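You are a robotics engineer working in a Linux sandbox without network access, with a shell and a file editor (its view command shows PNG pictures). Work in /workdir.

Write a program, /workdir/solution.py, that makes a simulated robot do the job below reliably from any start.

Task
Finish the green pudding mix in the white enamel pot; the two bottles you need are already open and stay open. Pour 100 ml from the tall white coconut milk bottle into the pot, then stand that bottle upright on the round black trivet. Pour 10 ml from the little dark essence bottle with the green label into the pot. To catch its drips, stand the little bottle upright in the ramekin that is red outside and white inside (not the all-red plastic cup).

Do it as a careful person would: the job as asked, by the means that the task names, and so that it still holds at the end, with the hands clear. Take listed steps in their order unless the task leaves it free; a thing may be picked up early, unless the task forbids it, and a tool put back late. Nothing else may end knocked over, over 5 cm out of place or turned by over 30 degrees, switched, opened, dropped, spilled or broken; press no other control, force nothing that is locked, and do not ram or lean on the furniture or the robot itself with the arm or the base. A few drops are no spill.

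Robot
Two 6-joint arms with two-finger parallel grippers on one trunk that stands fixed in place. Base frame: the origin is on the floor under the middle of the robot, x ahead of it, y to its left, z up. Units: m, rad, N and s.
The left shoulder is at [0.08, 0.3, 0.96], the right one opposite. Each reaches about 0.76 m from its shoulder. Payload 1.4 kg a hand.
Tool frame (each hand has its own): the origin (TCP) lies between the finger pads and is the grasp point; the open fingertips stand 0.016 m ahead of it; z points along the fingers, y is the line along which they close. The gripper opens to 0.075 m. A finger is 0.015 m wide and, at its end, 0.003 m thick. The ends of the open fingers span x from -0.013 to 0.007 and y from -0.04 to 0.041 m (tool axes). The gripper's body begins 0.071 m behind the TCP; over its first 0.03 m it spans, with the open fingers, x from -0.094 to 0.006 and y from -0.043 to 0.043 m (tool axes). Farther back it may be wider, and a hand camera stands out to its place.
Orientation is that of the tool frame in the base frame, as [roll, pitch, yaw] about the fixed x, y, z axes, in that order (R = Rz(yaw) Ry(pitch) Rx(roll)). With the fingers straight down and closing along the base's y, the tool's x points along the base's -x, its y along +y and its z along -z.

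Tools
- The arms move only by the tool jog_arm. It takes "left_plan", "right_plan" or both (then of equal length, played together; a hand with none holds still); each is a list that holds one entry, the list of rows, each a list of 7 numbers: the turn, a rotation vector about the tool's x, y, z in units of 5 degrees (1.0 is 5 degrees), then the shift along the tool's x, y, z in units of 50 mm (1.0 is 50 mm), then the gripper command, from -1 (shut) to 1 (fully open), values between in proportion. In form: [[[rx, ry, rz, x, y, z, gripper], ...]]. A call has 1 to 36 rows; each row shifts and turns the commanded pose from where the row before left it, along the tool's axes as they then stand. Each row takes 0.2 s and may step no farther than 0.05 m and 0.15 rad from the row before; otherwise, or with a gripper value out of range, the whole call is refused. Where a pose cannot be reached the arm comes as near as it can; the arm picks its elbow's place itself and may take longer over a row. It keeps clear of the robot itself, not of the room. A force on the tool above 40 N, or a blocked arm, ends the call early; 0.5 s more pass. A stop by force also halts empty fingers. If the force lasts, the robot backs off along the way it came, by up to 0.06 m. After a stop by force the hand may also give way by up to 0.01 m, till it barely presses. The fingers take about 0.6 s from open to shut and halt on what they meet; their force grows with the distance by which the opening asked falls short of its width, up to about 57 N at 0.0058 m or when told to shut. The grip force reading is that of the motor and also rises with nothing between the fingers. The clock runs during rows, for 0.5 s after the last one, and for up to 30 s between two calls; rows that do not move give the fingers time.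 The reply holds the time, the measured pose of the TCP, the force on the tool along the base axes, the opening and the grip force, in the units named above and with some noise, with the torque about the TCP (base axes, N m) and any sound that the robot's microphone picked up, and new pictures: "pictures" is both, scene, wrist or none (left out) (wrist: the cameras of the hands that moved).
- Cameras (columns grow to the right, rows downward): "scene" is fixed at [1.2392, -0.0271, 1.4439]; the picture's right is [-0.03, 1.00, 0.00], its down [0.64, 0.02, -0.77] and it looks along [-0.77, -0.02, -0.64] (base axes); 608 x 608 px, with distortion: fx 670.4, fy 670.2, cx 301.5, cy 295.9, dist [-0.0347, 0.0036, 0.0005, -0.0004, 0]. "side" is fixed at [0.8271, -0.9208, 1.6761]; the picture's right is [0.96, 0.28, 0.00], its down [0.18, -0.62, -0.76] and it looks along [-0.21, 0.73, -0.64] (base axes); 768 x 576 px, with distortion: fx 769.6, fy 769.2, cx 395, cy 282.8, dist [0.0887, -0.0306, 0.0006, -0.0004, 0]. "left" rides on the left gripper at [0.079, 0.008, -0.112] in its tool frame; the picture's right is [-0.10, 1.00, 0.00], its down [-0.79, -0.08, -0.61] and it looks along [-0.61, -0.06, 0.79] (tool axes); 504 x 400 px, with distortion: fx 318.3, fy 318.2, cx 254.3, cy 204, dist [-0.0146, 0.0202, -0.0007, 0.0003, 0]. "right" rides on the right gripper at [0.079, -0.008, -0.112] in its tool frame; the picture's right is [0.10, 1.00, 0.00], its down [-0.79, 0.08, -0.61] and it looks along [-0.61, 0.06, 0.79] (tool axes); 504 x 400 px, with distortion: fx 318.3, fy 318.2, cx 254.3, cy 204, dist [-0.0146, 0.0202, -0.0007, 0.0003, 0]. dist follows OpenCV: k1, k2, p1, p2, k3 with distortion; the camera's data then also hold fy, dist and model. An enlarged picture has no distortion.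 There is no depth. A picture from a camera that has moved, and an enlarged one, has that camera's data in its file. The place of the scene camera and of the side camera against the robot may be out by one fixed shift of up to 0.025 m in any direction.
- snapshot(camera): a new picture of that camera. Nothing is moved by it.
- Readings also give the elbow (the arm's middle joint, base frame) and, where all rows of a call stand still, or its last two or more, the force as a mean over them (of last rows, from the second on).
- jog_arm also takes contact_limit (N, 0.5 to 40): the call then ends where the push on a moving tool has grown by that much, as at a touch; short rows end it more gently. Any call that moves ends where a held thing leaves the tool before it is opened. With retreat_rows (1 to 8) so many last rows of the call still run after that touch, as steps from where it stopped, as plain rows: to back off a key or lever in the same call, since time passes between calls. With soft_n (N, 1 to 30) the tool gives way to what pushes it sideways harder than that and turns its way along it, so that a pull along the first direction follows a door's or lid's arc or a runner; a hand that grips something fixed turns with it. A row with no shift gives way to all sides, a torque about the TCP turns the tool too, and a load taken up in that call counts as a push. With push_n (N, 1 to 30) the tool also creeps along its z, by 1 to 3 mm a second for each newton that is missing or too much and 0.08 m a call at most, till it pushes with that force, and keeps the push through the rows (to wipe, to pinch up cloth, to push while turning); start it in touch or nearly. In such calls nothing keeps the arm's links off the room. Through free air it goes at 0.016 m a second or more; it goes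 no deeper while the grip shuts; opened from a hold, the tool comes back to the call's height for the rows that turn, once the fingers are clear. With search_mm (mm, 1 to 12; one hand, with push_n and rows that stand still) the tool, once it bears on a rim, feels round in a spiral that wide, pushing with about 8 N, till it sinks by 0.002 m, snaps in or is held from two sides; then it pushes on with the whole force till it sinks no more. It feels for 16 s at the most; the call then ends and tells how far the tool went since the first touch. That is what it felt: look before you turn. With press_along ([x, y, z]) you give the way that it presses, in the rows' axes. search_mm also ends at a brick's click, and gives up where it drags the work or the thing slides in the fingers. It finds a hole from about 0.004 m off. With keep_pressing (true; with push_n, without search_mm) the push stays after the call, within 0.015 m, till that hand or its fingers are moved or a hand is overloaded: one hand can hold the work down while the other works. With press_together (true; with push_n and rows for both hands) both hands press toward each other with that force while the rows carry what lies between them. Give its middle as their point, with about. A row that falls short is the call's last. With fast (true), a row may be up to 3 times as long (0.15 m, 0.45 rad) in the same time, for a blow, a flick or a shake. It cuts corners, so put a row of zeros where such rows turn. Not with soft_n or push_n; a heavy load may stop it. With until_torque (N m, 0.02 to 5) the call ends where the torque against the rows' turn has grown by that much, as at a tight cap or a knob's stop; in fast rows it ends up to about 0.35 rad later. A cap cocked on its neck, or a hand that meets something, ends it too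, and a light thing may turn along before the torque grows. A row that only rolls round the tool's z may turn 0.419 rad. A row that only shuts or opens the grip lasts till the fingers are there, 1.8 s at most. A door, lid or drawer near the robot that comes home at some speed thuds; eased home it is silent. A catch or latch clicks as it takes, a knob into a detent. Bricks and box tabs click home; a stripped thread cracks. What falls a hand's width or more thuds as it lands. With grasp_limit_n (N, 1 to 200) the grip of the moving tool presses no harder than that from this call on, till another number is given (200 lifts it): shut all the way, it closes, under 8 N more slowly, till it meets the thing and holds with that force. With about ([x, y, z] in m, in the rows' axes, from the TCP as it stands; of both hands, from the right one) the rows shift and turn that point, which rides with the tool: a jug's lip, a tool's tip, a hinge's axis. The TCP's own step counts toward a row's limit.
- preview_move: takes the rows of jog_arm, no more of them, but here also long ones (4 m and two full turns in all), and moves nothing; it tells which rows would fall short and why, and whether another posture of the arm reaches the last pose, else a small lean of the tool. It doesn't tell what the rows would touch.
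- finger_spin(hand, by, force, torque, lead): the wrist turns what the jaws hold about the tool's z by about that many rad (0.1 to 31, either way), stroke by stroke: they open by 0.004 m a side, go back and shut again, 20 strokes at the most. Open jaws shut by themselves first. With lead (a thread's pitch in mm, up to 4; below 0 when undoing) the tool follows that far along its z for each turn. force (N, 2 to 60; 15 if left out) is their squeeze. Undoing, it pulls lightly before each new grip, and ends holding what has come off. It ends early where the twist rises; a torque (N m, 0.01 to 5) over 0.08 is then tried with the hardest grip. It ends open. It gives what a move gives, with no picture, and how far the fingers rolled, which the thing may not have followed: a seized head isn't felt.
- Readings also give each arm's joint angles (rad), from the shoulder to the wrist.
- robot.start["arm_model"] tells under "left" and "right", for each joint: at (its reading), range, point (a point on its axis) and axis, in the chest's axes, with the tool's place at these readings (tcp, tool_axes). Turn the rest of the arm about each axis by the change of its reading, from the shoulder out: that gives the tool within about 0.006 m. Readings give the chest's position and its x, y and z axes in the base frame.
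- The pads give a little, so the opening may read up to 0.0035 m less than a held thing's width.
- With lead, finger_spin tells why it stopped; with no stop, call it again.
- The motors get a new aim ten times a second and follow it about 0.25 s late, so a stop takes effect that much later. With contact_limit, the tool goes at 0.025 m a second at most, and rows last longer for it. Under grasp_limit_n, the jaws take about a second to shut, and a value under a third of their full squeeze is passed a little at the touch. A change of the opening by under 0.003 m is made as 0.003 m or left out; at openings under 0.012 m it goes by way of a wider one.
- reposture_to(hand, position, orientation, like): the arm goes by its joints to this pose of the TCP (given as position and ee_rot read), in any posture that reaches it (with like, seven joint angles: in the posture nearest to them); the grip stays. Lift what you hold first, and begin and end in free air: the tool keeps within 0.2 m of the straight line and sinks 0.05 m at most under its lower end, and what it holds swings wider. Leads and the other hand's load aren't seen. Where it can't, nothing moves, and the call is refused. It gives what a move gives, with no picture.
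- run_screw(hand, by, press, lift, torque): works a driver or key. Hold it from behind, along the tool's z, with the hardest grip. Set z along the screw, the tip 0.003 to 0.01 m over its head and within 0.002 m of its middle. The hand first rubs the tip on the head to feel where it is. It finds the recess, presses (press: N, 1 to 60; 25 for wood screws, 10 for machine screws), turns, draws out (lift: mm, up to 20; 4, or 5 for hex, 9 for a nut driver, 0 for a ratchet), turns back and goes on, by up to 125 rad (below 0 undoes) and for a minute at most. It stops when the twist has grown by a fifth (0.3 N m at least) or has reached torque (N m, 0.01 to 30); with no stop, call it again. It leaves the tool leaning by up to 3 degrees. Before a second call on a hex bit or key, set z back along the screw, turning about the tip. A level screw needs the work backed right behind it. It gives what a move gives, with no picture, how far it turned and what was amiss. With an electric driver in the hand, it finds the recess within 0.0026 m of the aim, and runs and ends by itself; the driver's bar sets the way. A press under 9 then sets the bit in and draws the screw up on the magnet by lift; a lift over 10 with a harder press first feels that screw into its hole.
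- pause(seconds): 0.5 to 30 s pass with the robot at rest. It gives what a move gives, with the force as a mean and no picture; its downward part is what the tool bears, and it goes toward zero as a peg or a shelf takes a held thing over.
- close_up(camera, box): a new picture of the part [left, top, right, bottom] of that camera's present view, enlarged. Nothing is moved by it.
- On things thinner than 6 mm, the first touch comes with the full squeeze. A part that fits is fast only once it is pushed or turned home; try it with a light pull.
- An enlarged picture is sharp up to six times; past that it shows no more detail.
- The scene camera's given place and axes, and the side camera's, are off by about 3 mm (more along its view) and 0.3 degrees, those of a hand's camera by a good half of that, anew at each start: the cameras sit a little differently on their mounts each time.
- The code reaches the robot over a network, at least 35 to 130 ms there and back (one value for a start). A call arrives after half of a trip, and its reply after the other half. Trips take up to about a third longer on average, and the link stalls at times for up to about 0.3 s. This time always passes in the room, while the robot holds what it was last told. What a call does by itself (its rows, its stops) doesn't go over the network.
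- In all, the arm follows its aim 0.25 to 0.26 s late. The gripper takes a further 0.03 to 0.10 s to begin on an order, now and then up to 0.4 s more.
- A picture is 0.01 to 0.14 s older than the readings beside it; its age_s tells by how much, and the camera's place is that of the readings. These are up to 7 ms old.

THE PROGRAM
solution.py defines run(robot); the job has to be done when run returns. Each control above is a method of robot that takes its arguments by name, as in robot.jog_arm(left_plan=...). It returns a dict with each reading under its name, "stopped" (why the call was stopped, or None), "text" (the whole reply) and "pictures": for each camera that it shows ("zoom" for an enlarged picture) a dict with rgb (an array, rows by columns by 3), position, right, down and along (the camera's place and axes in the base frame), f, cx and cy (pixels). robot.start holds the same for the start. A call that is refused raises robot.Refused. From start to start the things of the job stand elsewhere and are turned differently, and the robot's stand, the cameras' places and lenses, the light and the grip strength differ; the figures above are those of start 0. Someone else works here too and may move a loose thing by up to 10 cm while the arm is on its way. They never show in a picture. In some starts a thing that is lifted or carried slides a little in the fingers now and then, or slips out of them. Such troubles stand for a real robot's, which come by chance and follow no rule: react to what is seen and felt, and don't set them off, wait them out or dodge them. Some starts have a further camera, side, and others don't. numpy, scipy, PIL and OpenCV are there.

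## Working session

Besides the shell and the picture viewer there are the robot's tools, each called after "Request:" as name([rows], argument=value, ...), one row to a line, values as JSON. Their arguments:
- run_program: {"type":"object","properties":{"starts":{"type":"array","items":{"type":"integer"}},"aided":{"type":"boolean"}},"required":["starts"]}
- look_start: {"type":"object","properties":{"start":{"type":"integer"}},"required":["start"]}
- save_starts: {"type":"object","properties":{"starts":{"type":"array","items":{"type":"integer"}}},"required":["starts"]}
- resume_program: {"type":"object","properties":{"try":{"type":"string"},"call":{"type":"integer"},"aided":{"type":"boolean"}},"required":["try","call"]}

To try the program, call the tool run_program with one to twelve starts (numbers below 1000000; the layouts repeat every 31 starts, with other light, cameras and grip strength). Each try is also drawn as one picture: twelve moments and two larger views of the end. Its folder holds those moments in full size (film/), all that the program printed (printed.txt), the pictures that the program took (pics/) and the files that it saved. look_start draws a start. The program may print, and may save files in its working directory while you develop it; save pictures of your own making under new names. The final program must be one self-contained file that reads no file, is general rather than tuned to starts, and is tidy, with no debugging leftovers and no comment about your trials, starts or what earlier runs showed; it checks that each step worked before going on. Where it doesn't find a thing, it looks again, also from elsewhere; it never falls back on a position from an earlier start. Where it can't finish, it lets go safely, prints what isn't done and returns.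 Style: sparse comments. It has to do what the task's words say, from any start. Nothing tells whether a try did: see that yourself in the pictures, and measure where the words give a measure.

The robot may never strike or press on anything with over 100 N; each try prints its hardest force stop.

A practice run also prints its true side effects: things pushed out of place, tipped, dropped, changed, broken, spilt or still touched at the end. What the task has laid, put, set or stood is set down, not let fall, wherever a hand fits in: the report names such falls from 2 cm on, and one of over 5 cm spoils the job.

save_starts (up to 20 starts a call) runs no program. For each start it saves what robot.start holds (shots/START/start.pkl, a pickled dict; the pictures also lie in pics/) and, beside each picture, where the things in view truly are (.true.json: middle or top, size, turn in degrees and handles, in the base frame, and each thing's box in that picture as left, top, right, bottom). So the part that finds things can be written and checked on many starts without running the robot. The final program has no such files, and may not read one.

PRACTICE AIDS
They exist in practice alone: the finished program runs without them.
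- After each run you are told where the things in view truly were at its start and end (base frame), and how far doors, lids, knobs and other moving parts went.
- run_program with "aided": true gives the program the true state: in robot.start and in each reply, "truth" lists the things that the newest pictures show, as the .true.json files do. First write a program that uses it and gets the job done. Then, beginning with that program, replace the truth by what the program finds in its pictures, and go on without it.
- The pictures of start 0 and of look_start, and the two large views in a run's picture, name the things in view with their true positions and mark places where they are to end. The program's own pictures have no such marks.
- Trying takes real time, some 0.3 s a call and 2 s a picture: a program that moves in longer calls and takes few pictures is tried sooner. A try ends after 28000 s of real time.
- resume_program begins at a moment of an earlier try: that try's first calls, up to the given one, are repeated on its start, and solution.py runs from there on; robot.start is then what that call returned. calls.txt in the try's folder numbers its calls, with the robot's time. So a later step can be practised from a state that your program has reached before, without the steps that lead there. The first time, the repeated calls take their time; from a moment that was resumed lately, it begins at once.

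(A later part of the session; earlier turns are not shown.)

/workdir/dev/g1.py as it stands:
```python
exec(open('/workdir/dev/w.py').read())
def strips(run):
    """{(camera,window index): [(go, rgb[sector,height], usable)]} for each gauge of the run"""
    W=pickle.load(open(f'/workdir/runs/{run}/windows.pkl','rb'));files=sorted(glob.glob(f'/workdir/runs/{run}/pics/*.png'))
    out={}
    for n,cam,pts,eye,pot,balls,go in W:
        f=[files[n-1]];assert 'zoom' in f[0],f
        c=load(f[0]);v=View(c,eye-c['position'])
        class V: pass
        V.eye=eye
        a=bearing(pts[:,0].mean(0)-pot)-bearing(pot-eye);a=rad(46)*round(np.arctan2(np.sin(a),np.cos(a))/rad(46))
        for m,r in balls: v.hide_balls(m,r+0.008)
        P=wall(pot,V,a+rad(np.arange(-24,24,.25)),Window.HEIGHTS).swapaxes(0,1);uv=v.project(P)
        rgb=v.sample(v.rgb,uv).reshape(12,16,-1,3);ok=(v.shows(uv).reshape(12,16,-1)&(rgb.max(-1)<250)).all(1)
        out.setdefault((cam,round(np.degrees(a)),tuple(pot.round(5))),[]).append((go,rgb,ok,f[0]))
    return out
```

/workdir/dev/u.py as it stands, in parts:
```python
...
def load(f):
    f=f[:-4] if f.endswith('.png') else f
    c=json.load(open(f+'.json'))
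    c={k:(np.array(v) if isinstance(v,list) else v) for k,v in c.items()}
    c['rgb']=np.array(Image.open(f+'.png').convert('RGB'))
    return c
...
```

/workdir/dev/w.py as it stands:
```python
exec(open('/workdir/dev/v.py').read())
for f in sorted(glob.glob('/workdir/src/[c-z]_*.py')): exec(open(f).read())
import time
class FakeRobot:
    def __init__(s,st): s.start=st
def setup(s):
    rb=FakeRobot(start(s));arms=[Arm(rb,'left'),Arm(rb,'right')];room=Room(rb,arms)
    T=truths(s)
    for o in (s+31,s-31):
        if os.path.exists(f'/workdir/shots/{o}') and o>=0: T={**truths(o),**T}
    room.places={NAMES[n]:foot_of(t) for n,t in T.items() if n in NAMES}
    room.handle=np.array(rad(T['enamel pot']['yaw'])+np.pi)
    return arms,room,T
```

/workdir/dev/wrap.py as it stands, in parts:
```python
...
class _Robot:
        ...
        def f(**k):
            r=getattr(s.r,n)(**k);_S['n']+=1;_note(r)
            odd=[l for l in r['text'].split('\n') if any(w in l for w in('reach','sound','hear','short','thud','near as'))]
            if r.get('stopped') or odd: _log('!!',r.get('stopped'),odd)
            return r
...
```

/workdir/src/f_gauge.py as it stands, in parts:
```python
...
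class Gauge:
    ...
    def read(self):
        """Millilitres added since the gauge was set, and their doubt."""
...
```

View /workdir/dev/m.png

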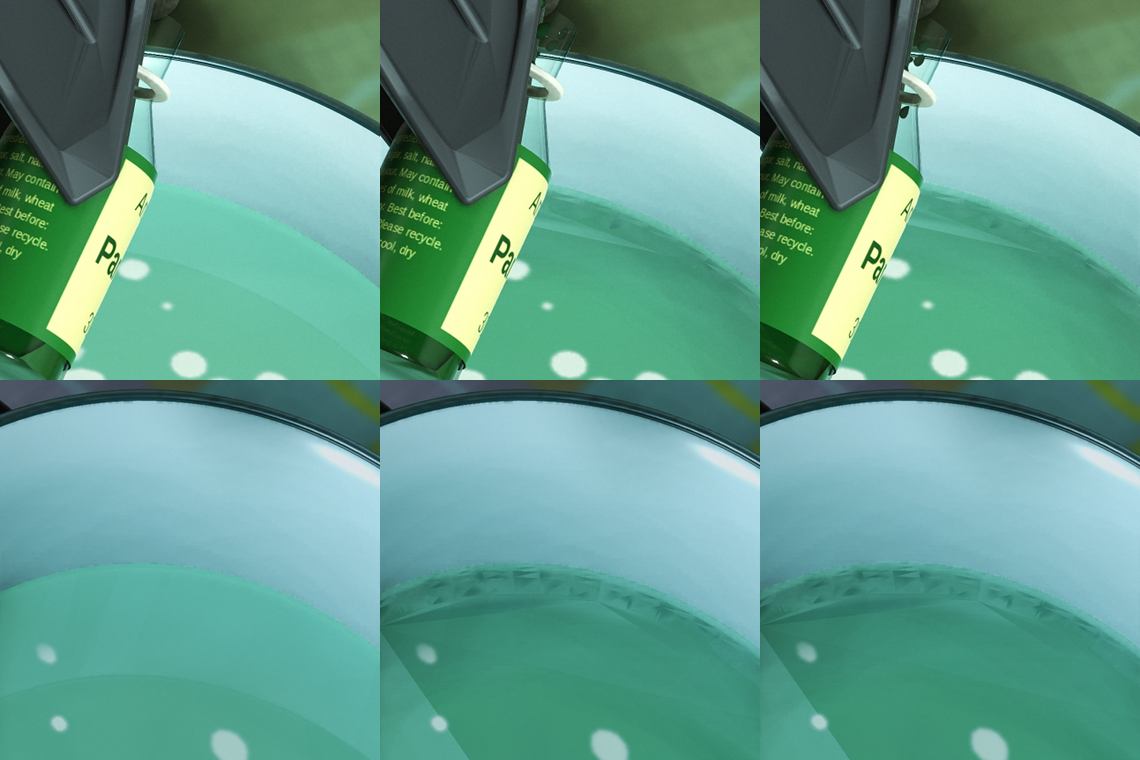

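```bash
cd /workdir && cat dev/plot.py | head -20; cat > dev/g3.py <<'E'
exec(open('/workdir/dev/g1.py').read())
from plot import plot
S=strips(sys.argv[1]);k=[k for k in list(S)[-6:] if k[:2]==(sys.argv[2],int(sys.argv[3]))][0];L=S[k];ims=[]
def chroma(p): return np.log(p[...,2]+15)-np.log(p[...,1]+15)
for j in (0,3,-1):
    im=np.array(Image.open(L[j][3]).convert('RGB'));h,w=im.shape[:2]
    ims.append(cv2.resize(im[int(h*.44):int(h*.56),int(w*.3):int(w*.55)],None,fx=6,fy=4,interpolation=cv2.INTER_NEAREST))
Image.fromarray(np.vstack(ims)).save('/workdir/dev/m.png')
i0=np.argmax(ndimage.gaussian_filter1d(chroma(L[0][1].mean(1)),5,1,order=1)[:,100:230],1)+100
np.set_printoptions(precision=0,suppress=True,linewidth=200)
for j in (0,3,-1):
    P=np.mean([L[j][1][s].mean(0)[i0[s]-24:i0[s]+25:3] for s in range(3,9)],0)
    print('go',j);print(P.T.round().astype(int));print((chroma(P)*1000).round().astype(int))
E
python dev/g3.py 023_start3 side 0
```

```text
import numpy as np, cv2
COL=[(230,60,60),(40,160,40),(50,80,230),(200,130,0),(160,0,160),(0,160,160),(0,0,0),(130,130,130),(255,120,180),(120,200,0)]
def plot(curves,w=450,h=330,title='',labels=None,ylim=None,dots=False):
    im=np.full((h,w,3),255,np.uint8);X=np.concatenate([c[0] for c in curves]);Y=np.concatenate([c[1] for c in curves]);Y=Y[np.isfinite(Y)]
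    x0,x1=X.min(),X.max();y0,y1=ylim or (Y.min(),Y.max());y1+=1e-9
    f=lambda x,y:np.c_[38+(np.asarray(x)-x0)/(x1-x0)*(w-45),h-18-(np.clip(np.nan_to_num(y),y0,y1)-y0)/(y1-y0)*(h-36)]
    for t in np.linspace(0,1,6):
        p=f([x0+t*(x1-x0)],[y0+t*(y1-y0)])[0].astype(int).tolist();cv2.line(im,(p[0],18),(p[0],h-18),(225,225,225));cv2.line(im,(38,p[1]),(w-7,p[1]),(225,225,225))
        cv2.putText(im,'%.3g'%(x0+t*(x1-x0)),(p[0]-14,h-4),0,.35,(0,0,0));cv2.putText(im,'%.3g'%(y0+t*(y1-y0)),(0,p[1]+3),0,.35,(0,0,0))
    for i,(x,y) in enumerate(curves):
        P=(f(x,y)*16).astype(np.int32)
        if dots:
            for p in P[np.isfinite(y)]: cv2.circle(im,p.tolist(),36,COL[i%10],-1,cv2.LINE_AA,4)
        else: cv2.polylines(im,[P],False,COL[i%10],1,cv2.LINE_AA,4)
        if labels: cv2.putText(im,str(labels[i]),(42,30+12*i),0,.38,COL[i%10])
    cv2.putText(im,title,(42,12),0,.45,(0,0,0));return im
go 0
[[ 93  94  96  97  95  93  93  95 102 108 111 111 113 113 114 114 114]
 [181 182 184 186 185 184 184 183 176 171 171 172 173 174 174 174 174]
 [169 170 172 173 171 170 169 170 174 177 179 180 181 182 182 182 183]]
[-62 -62 -62 -64 -70 -76 -80 -65 -10  34  43  43  43  42  43  43  43]
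go 3
[[ 92  93  95  96  96  94  92  90  95 103 107 109 110 112 112 113 114]
 [180 181 183 185 185 184 183 180 177 171 169 170 171 172 173 174 174]
 [169 170 171 173 172 170 168 164 168 173 176 178 179 180 181 182 183]]
[-62 -62 -62 -63 -67 -73 -80 -81 -49  13  39  41  41  42  42  43  43]
go -1
[[ 63  63  74  78  80  81  85  87  88  97 110 111 111 112 113 113 113]
 [141 141 153 158 161 162 166 168 168 170 173 171 172 172 173 173 173]
 [128 128 142 148 150 152 155 158 158 168 179 179 180 181 182 182 182]]
[-89 -86 -71 -63 -62 -63 -61 -59 -52 -13  31  45  45  45  45  45  46]
```

View /workdir/dev/m.png

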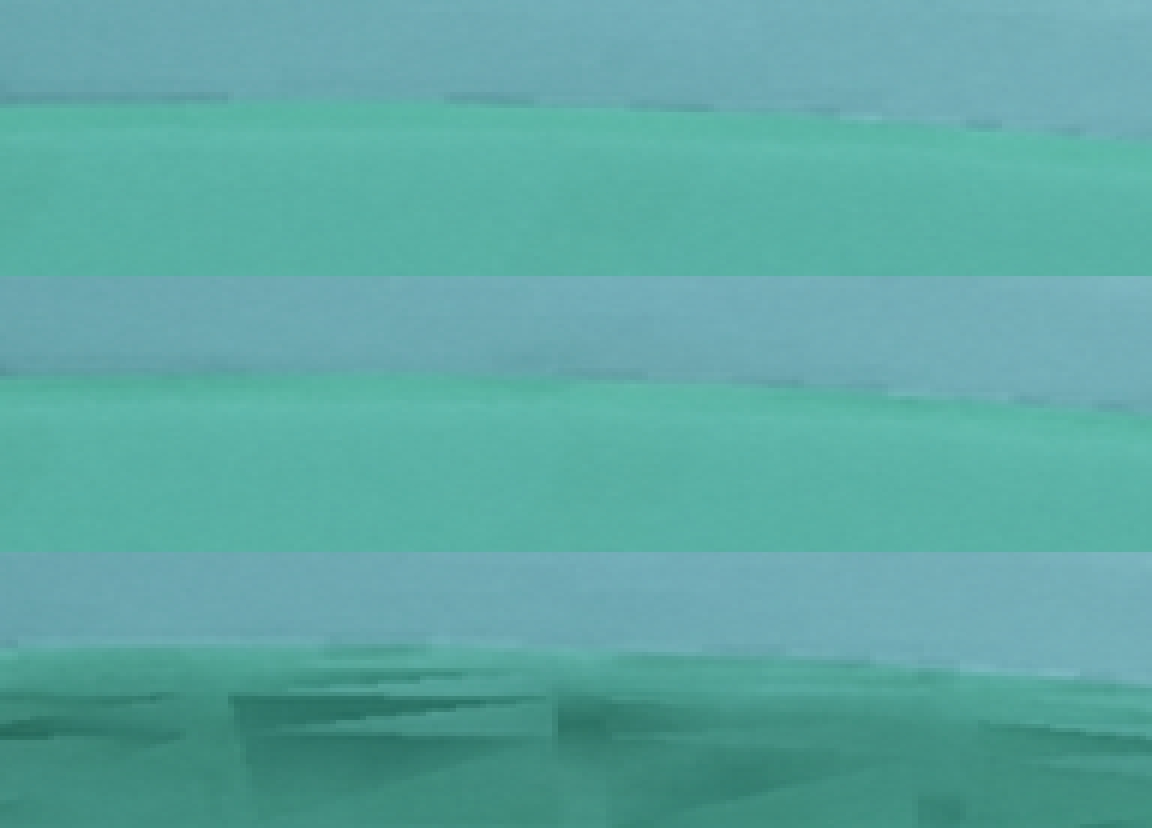

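```bash
cd /workdir && cat > dev/g4.py <<'E'
exec(open('/workdir/dev/g1.py').read())
import re
D={}
for run in sorted(os.path.basename(f) for r in ('019','021','023') for f in glob.glob(f'/workdir/runs/{r}_start*')):
    S=strips(run);keys=[k for k in S if len(S[k])>2];pots=list(dict.fromkeys(k[2] for k in keys))
    log=open(f'/workdir/runs/{run}/log.txt').read().split('GAUGE set')[1:]
    if len(pots)!=len(log): print(run,'skip');continue
    for pot,txt in zip(pots,log):
        g=[float(x) for x in re.findall(r'GAUGE (\S+) ',txt)];t=[float(x) for x in re.findall(r'-> (\S+)',txt)][:len(g)]
        D[run,len(D)]=dict(g=g,t=t,w={k[:2]:[(x[1].mean(1).astype(np.float32),x[2]) for x in S[k]] for k in keys if k[2]==pot})
pickle.dump(D,open('/workdir/dev/strips.pkl','wb'))
E
time python dev/g4.py; cat > dev/g5.py <<'E'
import pickle,numpy as np
from scipy import ndimage
D=pickle.load(open('/workdir/dev/strips.pkl','rb'))
def edge(rgb,ok):
    c=np.log(rgb[...,2]+15)-np.log(rgb[...,1]+15);s=ndimage.gaussian_filter1d(c,5,1,order=1)*ndimage.minimum_filter1d(ok,61,1,mode='constant')
    i=s.argmax(1);return i,(s.max(1)>.003)&(i>60)&(i<260)
if __name__=='__main__':
  for k,d in D.items():
    if not d['g'] or (d['g'][-1]>20)!=False: continue
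    o=[]
    for j,(g,t) in enumerate(zip(d['g'],d['t'])):
        r=[]
        for w in d['w'].values():
            (a,oa),(b,ob)=w[0],w[j+1];i,good=edge(a,oa);good&=edge(b,ob)[1]
            r+=[np.log(b[s,i[s]-28:i[s]-15,1].mean()/b[s,i[s]+15:i[s]+28,1].mean())-np.log(a[s,i[s]-28:i[s]-15,1].mean()/a[s,i[s]+15:i[s]+28,1].mean()) for s in np.flatnonzero(good)]
        if g>.5: o.append('%.1f:%.1f(%d)'%(t,g,round(-100*np.median(r))))
    print(k[0][:3],k[0][9:],*o)
E
python dev/g5.py
```

```text
019 11 88.5:4.3(0) 90.6:6.4(0) 91.7:5.8(16) 94.1:10.8(17)
019 16 82.5:2.9(0) 84.9:5.4(17) 86.4:8.0(18) 87.0:9.3(18) 87.0:9.2(18) 87.7:10.1(19)
019 17
019 17 88.2:4.8(0) 90.0:6.9(17) 91.0:8.0(18) 91.6:9.5(18) 91.5:9.4(18) 92.1:10.4(18)
019 18 88.8:5.3(0) 89.0:5.3(0) 90.9:7.0(17) 91.7:8.5(18) 92.5:9.2(18) 92.7:10.0(18)
019 19 84.5:0.6(0) 86.9:4.4(0) 89.3:7.2(17) 89.8:7.8(17) 90.7:9.7(18)
019 2 87.6:5.8(0) 89.2:7.8(21) 89.9:7.3(22) 91.5:10.3(22)
019 20 88.3:3.3(0) 90.4:4.0(15) 93.0:7.4(16) 93.6:8.7(16) 91.7:8.8(16) 92.6:8.7(16) 93.6:9.1(16) 94.1:10.2(16)
019 3 85.3:4.3(0) 87.3:6.7(17) 88.2:7.5(17) 89.6:9.9(18)
019 5 91.3:4.3(11) 93.0:5.3(11) 94.9:8.0(12) 95.5:9.1(12) 95.9:9.1(12) 96.4:9.2(12) 96.0:9.6(12)
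019 6 85.4:1.1(0) 87.8:6.3(0) 88.8:7.4(0) 90.1:8.9(17) 90.5:9.0(18) 91.3:10.6(18)
019 8 82.9:0.6(0) 85.3:5.1(0) 87.1:7.1(14) 88.1:8.5(15) 88.3:9.5(15) 88.2:9.5(15) 88.9:9.5(15) 88.9:10.3(15)
019 9 85.4:1.3(0) 87.8:3.9(0) 90.0:7.3(16) 91.1:8.3(17) 91.5:9.3(17) 91.9:9.3(17) 92.2:9.9(17)
021 16 82.7:3.6(18) 84.8:6.3(19) 86.3:7.8(20) 87.0:8.7(20) 87.5:9.3(20) 88.0:10.1(20)
021 3 85.5:3.8(0) 87.7:7.1(17) 88.8:8.7(17) 89.0:9.4(18) 88.8:9.4(17) 89.6:10.3(18)
021 9 88.3:3.6(0) 90.5:7.9(17) 91.0:8.2(17) 91.8:9.4(17) 92.3:9.5(17)
023 19 88.4:3.5(0) 90.5:6.4(16) 91.9:8.2(16) 92.3:8.2(16) 93.5:10.0(16)
023 3 85.8:5.1(0) 87.4:6.0(17) 89.4:8.9(18) 89.4:8.9(18) 90.4:10.3(18)
023 6 85.8:3.3(0) 87.9:5.3(0) 89.7:7.3(17) 90.7:8.5(18) 91.3:9.4(17) 91.2:9.9(18)
real	0m49.131s
user	0m44.411s
sys	0m1.589s
```

```bash
cd /workdir && ls && wc -l src/* && cat src/f_gauge.py
```

```text
dev
pics
runs
shots
solution.py
src
start0
  129 src/a_kin.py
  224 src/b_see.py
  246 src/c_arm.py
  155 src/d_room.py
  112 src/e_plan.py
  109 src/f_gauge.py
  335 src/g_job.py
 1310 total


class Window:
    """A stretch of the pot's far wall, watched in close-ups of one camera."""

    PITCH = 0.0001
    HEIGHTS = np.arange(0.03, 0.066, PITCH)
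    SECTOR = 16

    def __init__(self, room, camera, angle):
        self.room, self.camera = room, camera
        angles = angle + rad(np.arange(-24, 24, 0.25))
        self.points = wall(room.places[POT], room.cameras[camera], angles, self.HEIGHTS).swapaxes(0, 1)
        self.heights, self.doubts = self.edge()

    def edge(self):
        """For each sector the height at which the green of the mix gives way to the enamel, and its doubt."""
        view = self.room.view(self.camera, self.points.mean((0, 1)), 0.085)
        uv = view.project(self.points)
        sectors = (-1, self.SECTOR, len(self.HEIGHTS))
        colours = view.sample(view.log, uv).reshape(*sectors, 3)
        usable = (view.shows(uv).reshape(sectors) & (colours.max(-1) < np.log(265))).all(1)
        slopes = ndimage.gaussian_filter1d((colours[..., 2] - colours[..., 1]).mean(1), 5, 1, order=1)
        slopes = slopes * ndimage.minimum_filter1d(usable, 41, 1, mode="constant")
        rows = 1 + slopes[:, 1:-1].argmax(1)
        a, b, c = (slopes[np.arange(len(rows)), rows + i] for i in (-1, 0, 1))
        noise = np.median(np.abs(slopes[slopes != 0])) + 1e-4 if slopes.any() else np.inf
        heights = self.HEIGHTS[rows] + self.PITCH * (c - a) / (2 * (2 * b - a - c) + 1e-12)
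        return heights, np.where(np.minimum(a, c) > 4 * noise, 0.0005 * noise / np.maximum(b, 1e-9), np.inf)


class Gauge:
    """Measures what has come into the pot by how far the edge of the mix has climbed its far wall."""

    ML_PER_METRE = 1e6 * np.pi * 0.0947 ** 2

    def __init__(self, room):
        windows = [Window(room, camera, angle) for camera in room.cameras for angle in rad([-46, 0, 46])]
        self.windows = [window for window in windows if np.isfinite(window.doubts).sum() > 2]
        self.sectors = sum(np.isfinite(window.doubts).sum() for window in self.windows)

    def read(self):
        """Millilitres added since the gauge was set, and their doubt."""
        amounts, weights = [], []
        for window in self.windows:
            heights, doubts = window.edge()
            amounts += list((heights - window.heights) * self.ML_PER_METRE)
            weights += list(1 / (0.25 + (doubts ** 2 + window.doubts ** 2) * self.ML_PER_METRE ** 2))
        amounts, weights = np.array(amounts), np.array(weights)
        if (weights > 0).sum() < 4:
            return 0.0, np.inf
        amount = weighted_median(amounts, weights)
        scatter = 0.3 + 1.5 * weighted_median(np.abs(amounts - amount), weights)
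        for _ in range(4):
            trust = weights / (1 + ((amounts - amount) / (2 * scatter)) ** 2) ** 2
            amount = np.average(amounts, weights=trust)
        return amount, scatter * norm(trust) / trust.sum()


def weighted_median(values, weights):
    order = np.argsort(values)
    return values[order[np.searchsorted(np.cumsum(weights[order]), weights.sum() / 2)]]


class Dose:
    """Keeps count of what a bottle has given, and works out the tilt for its next go."""

    HOLD = 2.0

    def __init__(self, step):
        self.step, self.poured, self.content = step, 0.0, step.fullest
        self.gauge, self.before = None, 0.0
        self.running = self.guessed = False

    def begin(self, gauge):
        """Counts on with a new gauge. The tilt reads differently in each posture, so what it told of the content is void."""
        self.gauge = gauge if gauge.sectors > 5 else None
        self.before, self.content = self.poured, self.step.fullest - self.poured

    def holds(self, tilt):
        return np.interp(tilt, TILTS, self.step.capacity)

    def excess(self, wanted):
        """How much has to stand above the lip for the wanted amount to run out in one go."""
        return (wanted + np.sqrt(wanted ** 2 + 4 * wanted / (self.step.flow * (self.HOLD + 1)))) / 2

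    def done(self):
        return self.poured > self.step.millilitres - self.step.margin

    def wanted(self):
        whole = self.step.millilitres
        return min(0.68 * (whole - self.poured) + 0.4 * self.step.margin, 0.4 * whole)

    def tilt(self):
        return np.interp(self.content - self.excess(self.wanted()), self.step.capacity[::-1], TILTS[::-1])

    def book(self, tilt):
        """Reads the gauge after a go at this tilt. If it can't be read, a go that follows a flow counts as planned."""
        self.running = False
        for _ in range(3):
            amount, doubt = self.gauge.read()
            gain = self.before + amount - self.poured
            if doubt < 0.1 * self.step.millilitres and gain > -3:
                self.content = self.holds(tilt) + self.excess(max(gain, 0) + doubt) - max(gain, 0)
                self.poured += gain
                return
        self.gauge, self.guessed = None, True
        if self.poured > self.step.margin:
            self.poured += self.wanted()
```

```bash
cd /workdir && cat src/g_job.py
```

```text
class Sightings:
    """A standing thing as one hand's camera sees it from several poses; these also show how the hand is truly turned."""

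    def __init__(self, arm, shape, foot):
        self.arm, self.shape, self.foot, self.seen = arm, shape, foot, []
        self.mark = 0.9 * shape.height
        self.expected = foot[2] + self.mark

    def look(self, span, rise):
        arm, shape = self.arm, self.shape
        view = arm.look()
        # White edges fade against the wall, so from near by that bottle's width doesn't tell its distance.
        ranging = not (self.seen and shape is MILK)
        spread = 0.03 if ranging else 0.0005, 0.03, 0.02, 0.02 if self.seen else 0.08
        hits = shape.search(view, self.foot, (span * ranging, span, rise), spread)
        if not hits or hits[0][0] < 0.2:
            return False
        _, foot, axis = hits[0]
        p, R = arm.pose()
        mark = foot + axis * self.mark
        ray, far = unit(mark - view.eye), norm(mark - view.eye)
        across = unit(np.cross(ray, axis))
        frame = np.array([across, np.cross(ray, across), ray])
        weights = 1 / (0.001 + far * np.array([0.006, 0.008, 0.04 if ranging else 1]))
        self.seen.append((p, arm.kin.pose(arm.q)[1], (mark - p) @ R, axis @ R, weights[:, None] * frame, frame))
        x = optimize.least_squares(self.misfit, np.r_[turn_of(arm.bias), mark], loss="soft_l1", x_scale=0.01).x
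        arm.bias = turn(x[:3])
        mark = p + arm.pose()[1] @ self.seen[-1][2]
        self.foot = mark + ray * ((x[3:] - mark) @ ray) - UP * self.mark
        return True

    def misfit(self, x):
        bias, mark = turn(x[:3]), x[3:]
        errors = [x[:3] / 0.05, [(mark[2] - self.expected) / 0.012]]
        for p, R, point, axis, weighted, frame in self.seen:
            errors += [weighted @ (p + R @ bias @ point - mark), frame @ (R @ bias @ axis - UP) / [0.015, 0.06, 0.06]]
        return np.concatenate(errors)


class Cook:
    def __init__(self, robot):
        self.arms = [Arm(robot, "left"), Arm(robot, "right")]
        self.room = Room(robot, self.arms)
        self.doses = {step.bottle: Dose(step) for step in STEPS}
        self.standing = {step.bottle: False for step in STEPS}

    def travel(self, arm, q, tolerance=1.0):
        skip = [arm.grip.shape] if arm.grip else []
        arm.follow(plan_travel(self.room, arm, q, skip)[1:])
        arm.settle(q, tolerance)

    def park(self, arm):
        heading = np.sign(arm.kin.base[1]) * rad(40)
        p = arm.kin.base + 0.29 * level(heading) + 0.09 * UP
        if norm(arm.pose()[0] - p) > 0.04:
            self.travel(arm, arm.solve(p, tool_axes(heading, arm.grip.dip if arm.grip else rad(45)))[0])

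    def survey(self):
        for arm in self.arms:
            self.park(arm)
        self.locate(POT)
        self.room.level_cameras()
        self.room.update()

    def locate(self, shape):
        """Where a thing stands now. If it doesn't show, the arms get out of the way, and then look themselves."""
        room = self.room
        if not room.update([shape]):
            for arm in self.arms:
                self.park(arm)
            if not room.update([shape]):
                room.places.pop(shape, None)
                if not room.update([shape]) and not any(self.scan(arm, shape) for arm in self.arms if not arm.grip):
                    raise Trouble("the %s is nowhere to be seen" % shape.name)
        return room.places[shape]

    def scan(self, arm, shape):
        """Looks over the table with a hand's camera."""
        room = self.room
        for out, dip in ((0.36, 58), (0.32, 85)):
            for heading in -np.sign(arm.kin.base[1]) * rad([15, 55]):
                self.travel(arm, arm.solve(arm.kin.base + out * level(heading) + 0.07 * UP, tool_axes(heading, rad(dip)))[0])
                hits = shape.search(arm.look(), room.MIDDLE, (0.45, 0.45, 0), (0.05, 0.05, 0.04, 0.05))
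                for score, foot, _ in hits[:1]:
                    sightings = Sightings(arm, shape, np.r_[foot[:2], TABLE])
                    if score > shape.sure and room.vacant(shape, foot) and sightings.look(0.07, 0.04):
                        room.places[shape] = np.r_[sightings.foot[:2], TABLE]
                        self.park(arm)
                        return True
        self.park(arm)
        return False

    def choose(self, step):
        """The arm and the grip that suit taking, pouring and leaving the bottle best."""
        options = []
        for arm in self.arms:
            for dip in step.dips:
                grip = Grip(step.bottle, dip, step.height, step.ahead)
                cost = abs(dip - step.dips[0]) + 2 * plan_pick(self.room, arm, grip, step)[1]
                cost += plan_place(self.room, arm, grip, self.room.places[step.holder] + UP * step.floor, step.holder)[1]
                if cost < 6:
                    options.append((cost + plan_pour(self.room, arm, grip, step.mass)[1], arm, grip))
        if not options:
            raise Trouble("no arm can get at the %s" % step.bottle.name)
        return min(options, key=lambda option: option[0])[1:]

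    def pick(self, step):
        self.standing[step.bottle] = False
        for _ in range(6):
            for shape in (step.holder, step.bottle):
                self.locate(shape)
            self.room.refine(step.bottle)
            arm, grip = self.choose(step)
            for other in self.arms:
                if other is not arm:
                    self.park(other)
            if self.grasp(arm, grip, step):
                self.lift(arm, pace=0.3, mass=step.mass)
                arm.weigh()
                return
        raise Trouble("the %s could not be grasped" % step.bottle.name)

    def grasp(self, arm, grip, step):
        """Closes in on the bottle, looking again at each stage, and shuts the fingers on it."""
        room, bottle = self.room, step.bottle
        planned, heading = room.places[bottle], plan_pick(room, arm, grip, step)[0]
        self.travel(arm, arm.solve(*grip.pose(planned, heading, *step.looks[0]))[0])
        in_sight = bottle in room.update()
        if norm(room.places[bottle] - planned) > 0.015:
            return False
        sightings = Sightings(arm, bottle, planned)
        if not sightings.look(0.06, 0.03):
            room.mistakes.setdefault(bottle, []).append((room.places.pop(bottle), 0.03))
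            return False
        if not in_sight and norm((sightings.foot - planned)[:2]) > 0.03:
            room.places[bottle] = np.r_[sightings.foot[:2], planned[2]]
        room.align(bottle, sightings.foot)
        heading = plan_pick(room, arm, grip, step)[0]
        for tries, look in enumerate(step.looks[1:] + 2 * step.looks[-1:]):
            p, R = grip.pose(sightings.foot, heading, *look)
            if tries >= len(step.looks) - 1 and abs((p - arm.pose()[0]) @ R[:, 1]) < 0.002:
                break
            arm.line(p, R, 0.003, pace=0.7)
            if not sightings.look(0.012, 0.012):
                self.back_off(arm)
                return False
        room.align(bottle, sightings.foot)
        p, R = grip.pose(sightings.foot, heading)
        arm.line(p, R, 0.004, pace=0.4)
        if norm(p - arm.pose()[0]) > 0.009 and self.choose(step)[0] is not arm:
            self.back_off(arm)
            return False
        arm.set_opening(0.0)
        if abs(arm.width + 0.002 - 2 * bottle.radius) > 0.005:
            arm.set_opening(arm.OPEN)
            self.back_off(arm)
            return False
        p, R = arm.pose()
        dip = np.arcsin(-R[2, 2])
        ahead = (sightings.foot - p) @ level(bearing(R[:, 2])) / np.cos(dip)
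        grip = Grip(bottle, dip, p[2] - ahead * np.sin(dip) - sightings.foot[2], ahead)
        arm.label = Label(arm.look(in_tool_frame=True), grip)
        arm.grip, arm.droop = grip, sightings.foot[2] - planned[2]
        return True

    def lift(self, arm, **how):
        p = arm.pose()[0]
        arm.line(p + 0.085 * (UP - 0.25 * level(bearing(p - arm.kin.base))), **how)
        arm.check_grip()

    def back_off(self, arm):
        p, R = arm.pose()
        arm.line(p - 0.045 * R[:, 2], pace=0.4)
        arm.line(p - 0.08 * R[:, 2] + 0.025 * UP)

    def pour(self, arm, dose, heed):
        """Brings the bottle over the pot and pours for as long as all is in order."""
        room, pot = self.room, self.locate(POT)
        rest, cost = plan_pour(room, arm, arm.grip, arm.mass, heed)
        if cost > 2.4 + heed:
            raise Trouble("the pot is out of reach")
        self.travel(arm, rest, 0.012)
        if not room.update([POT]) or norm(room.places[POT] - pot) > 0.01:
            return
        self.roll_to(arm, REST_TILT + rad(6))
        self.roll_to(arm, REST_TILT, free=False)
        arm.check_grip()
        dose.begin(Gauge(room))
        mass = arm.mass
        for _ in range(30):
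            if dose.done() or not dose.gauge or arm.loose():
                return
            dose.running = True
            self.roll_to(arm, dose.tilt(), pace=0.7, wait=dose.HOLD, mass=max(0, mass - (dose.poured - dose.before) / 1000))
            self.end_go(arm, dose)
        raise Trouble("no more runs out of the %s" % dose.step.bottle.name)

    def end_go(self, arm, dose):
        """Rolls the bottle back, lets the mix settle and books what has run out."""
        tipped, tilt = arm.q, arm.tilt()
        self.roll_to(arm, REST_TILT, wait=2.4, free=False)
        arm.check_grip()
        dose.book(min(tilt, arm.tilt(tipped)))

    def roll_to(self, arm, tilt, **how):
        """Rolls the wrist alone until the bottle has this tilt."""
        path = arm.q + np.outer(np.sign(arm.q[5]) * np.linspace(0.3, 2.05, 50) - arm.q[5], np.eye(6)[5])
        q = arm.goal.copy()
        q[5] = np.interp(tilt, np.maximum.accumulate(arm.tilt(path)), path[:, 5])
        arm.follow(q, **how)

    def place(self, arm, step):
        """Stands the bottle at its holder, unless that has moved by the time the hand is over it."""
        room = self.room
        self.locate(step.holder)
        foot = room.refine(step.holder) + UP * step.floor
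        heading = self.hover(arm, foot, step.holder)
        room.update([step.holder])
        if norm((room.places[step.holder] - foot)[:2]) < 0.008 and self.set_down(arm, foot, heading, step.leeway):
            self.standing[step.bottle] = Sightings(arm, step.bottle, room.places[step.bottle] + UP * arm.droop).look(0.02, 0.015)
            self.park(arm)

    def put_back(self, arm):
        foot = self.room.places[arm.grip.shape]
        self.set_down(arm, foot, self.hover(arm, foot), 0.04)

    def hover(self, arm, foot, holder=None):
        heading, cost = plan_place(self.room, arm, arm.grip, foot, holder)
        if cost > 3:
            raise Trouble("the place for the %s is out of reach" % arm.grip.shape.name)
        self.travel(arm, arm.solve(*arm.grip.pose(foot, heading, up=0.06 + max(arm.droop, 0)))[0], 0.004)
        return heading

    def set_down(self, arm, foot, heading, leeway):
        """Lowers the bottle till it stands and lets go; comes up again if it meets something too soon, or nothing."""
        bottle, mass, floor = arm.grip.shape, arm.mass, foot + UP * arm.droop

        def lower(up, **how):
            arm.line(*arm.grip.pose(floor, heading, up=up), free=False, **how)
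            return arm.held()[0][2] - floor[2]

        arm.check_grip()
        lower(0.015, pace=0.5)
        arm.check_grip()
        for up in np.arange(-0.002, -0.04, -0.007):
            high = lower(up, pace=0.12, mass=0.0)
            if high > up + 0.006:
                break
        if not up + 0.006 < high < leeway:
            lower(0.07, pace=0.5, mass=mass)
            return False
        lower(high - 0.002, pace=0.5)
        self.room.places[bottle] = np.r_[arm.held()[0][:2], foot[2]]
        arm.grip = None
        arm.set_opening(min(arm.OPEN, 2 * bottle.radius + 0.016))
        self.back_off(arm)
        arm.opening = arm.OPEN
        return True

    def stands(self, step):
        """Whether the bottle stands at its holder; where the fixed cameras don't make it out, the hand's last look counts."""
        room = self.room
        if step.bottle in room.update([step.holder, step.bottle]):
            off = norm((room.places[step.bottle] - room.places[step.holder])[:2])
            self.standing[step.bottle] = off < step.holder.radius - 0.8 * step.bottle.radius
        return self.standing[step.bottle]

    def recover(self, arm, dose):
        if not arm.grip:
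            arm.set_opening(arm.OPEN)
            self.back_off(arm)
            return
        if dose.running:
            self.end_go(arm, dose)
        self.lift(arm, pace=0.5)

    def do(self, step):
        """Takes whichever move is due, by what is in the hands and what has been poured, till the step is done."""
        dose, upset, heed, regrips = self.doses[step.bottle], None, 0.6, 0
        for _ in range(20):
            arm = next((arm for arm in self.arms if arm.grip), None)
            try:
                if upset:
                    self.recover(upset.arm, dose)
                elif not arm:
                    if dose.done() and self.stands(step):
                        return
                    self.pick(step)
                elif dose.done():
                    self.place(arm, step)
                elif arm.loose():
                    arm.label.first, regrips = arm.grip, regrips + 1
                    if regrips < 3 and plan_place(self.room, arm, arm.grip, self.room.places[step.bottle])[1] < 2:
                        self.put_back(arm)
                else:
                    self.pour(arm, dose, heed)
                    heed = 2.0
                upset = None
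            except Upset as error:
                upset = error
        raise Trouble(upset or "the step with the %s does not come to an end" % step.bottle.name)

    def let_go(self):
        """Stands a bottle that is still in a hand back where it came from, and clears the hands away."""
        for arm in self.arms:
            if arm.grip:
                self.put_back(arm)
            self.park(arm)

    def undone(self):
        for step in STEPS:
            dose = self.doses[step.bottle]
            if abs(dose.poured - step.millilitres) > 0.1 * step.millilitres or dose.guessed or dose.running:
                yield "about %.0f ml were poured from the %s, for %d" % (dose.poured, step.bottle.name, step.millilitres)
            if not self.standing[step.bottle]:
                yield "the %s is not seen standing at the %s" % (step.bottle.name, step.holder.name)


def run(robot):
    cook = Cook(robot)
    try:
        cook.survey()
        # The second round checks that all still holds, and mends what doesn't.
        for step in STEPS + STEPS:
            cook.do(step)
    except (Trouble, robot.Refused) as trouble:
        print("Stopped:", trouble)
        try:
            cook.let_go()
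        except (Trouble, robot.Refused) as trouble:
            print("Could not clear the hands:", trouble)
    for line in cook.undone():
        print("Not done:", line)
```

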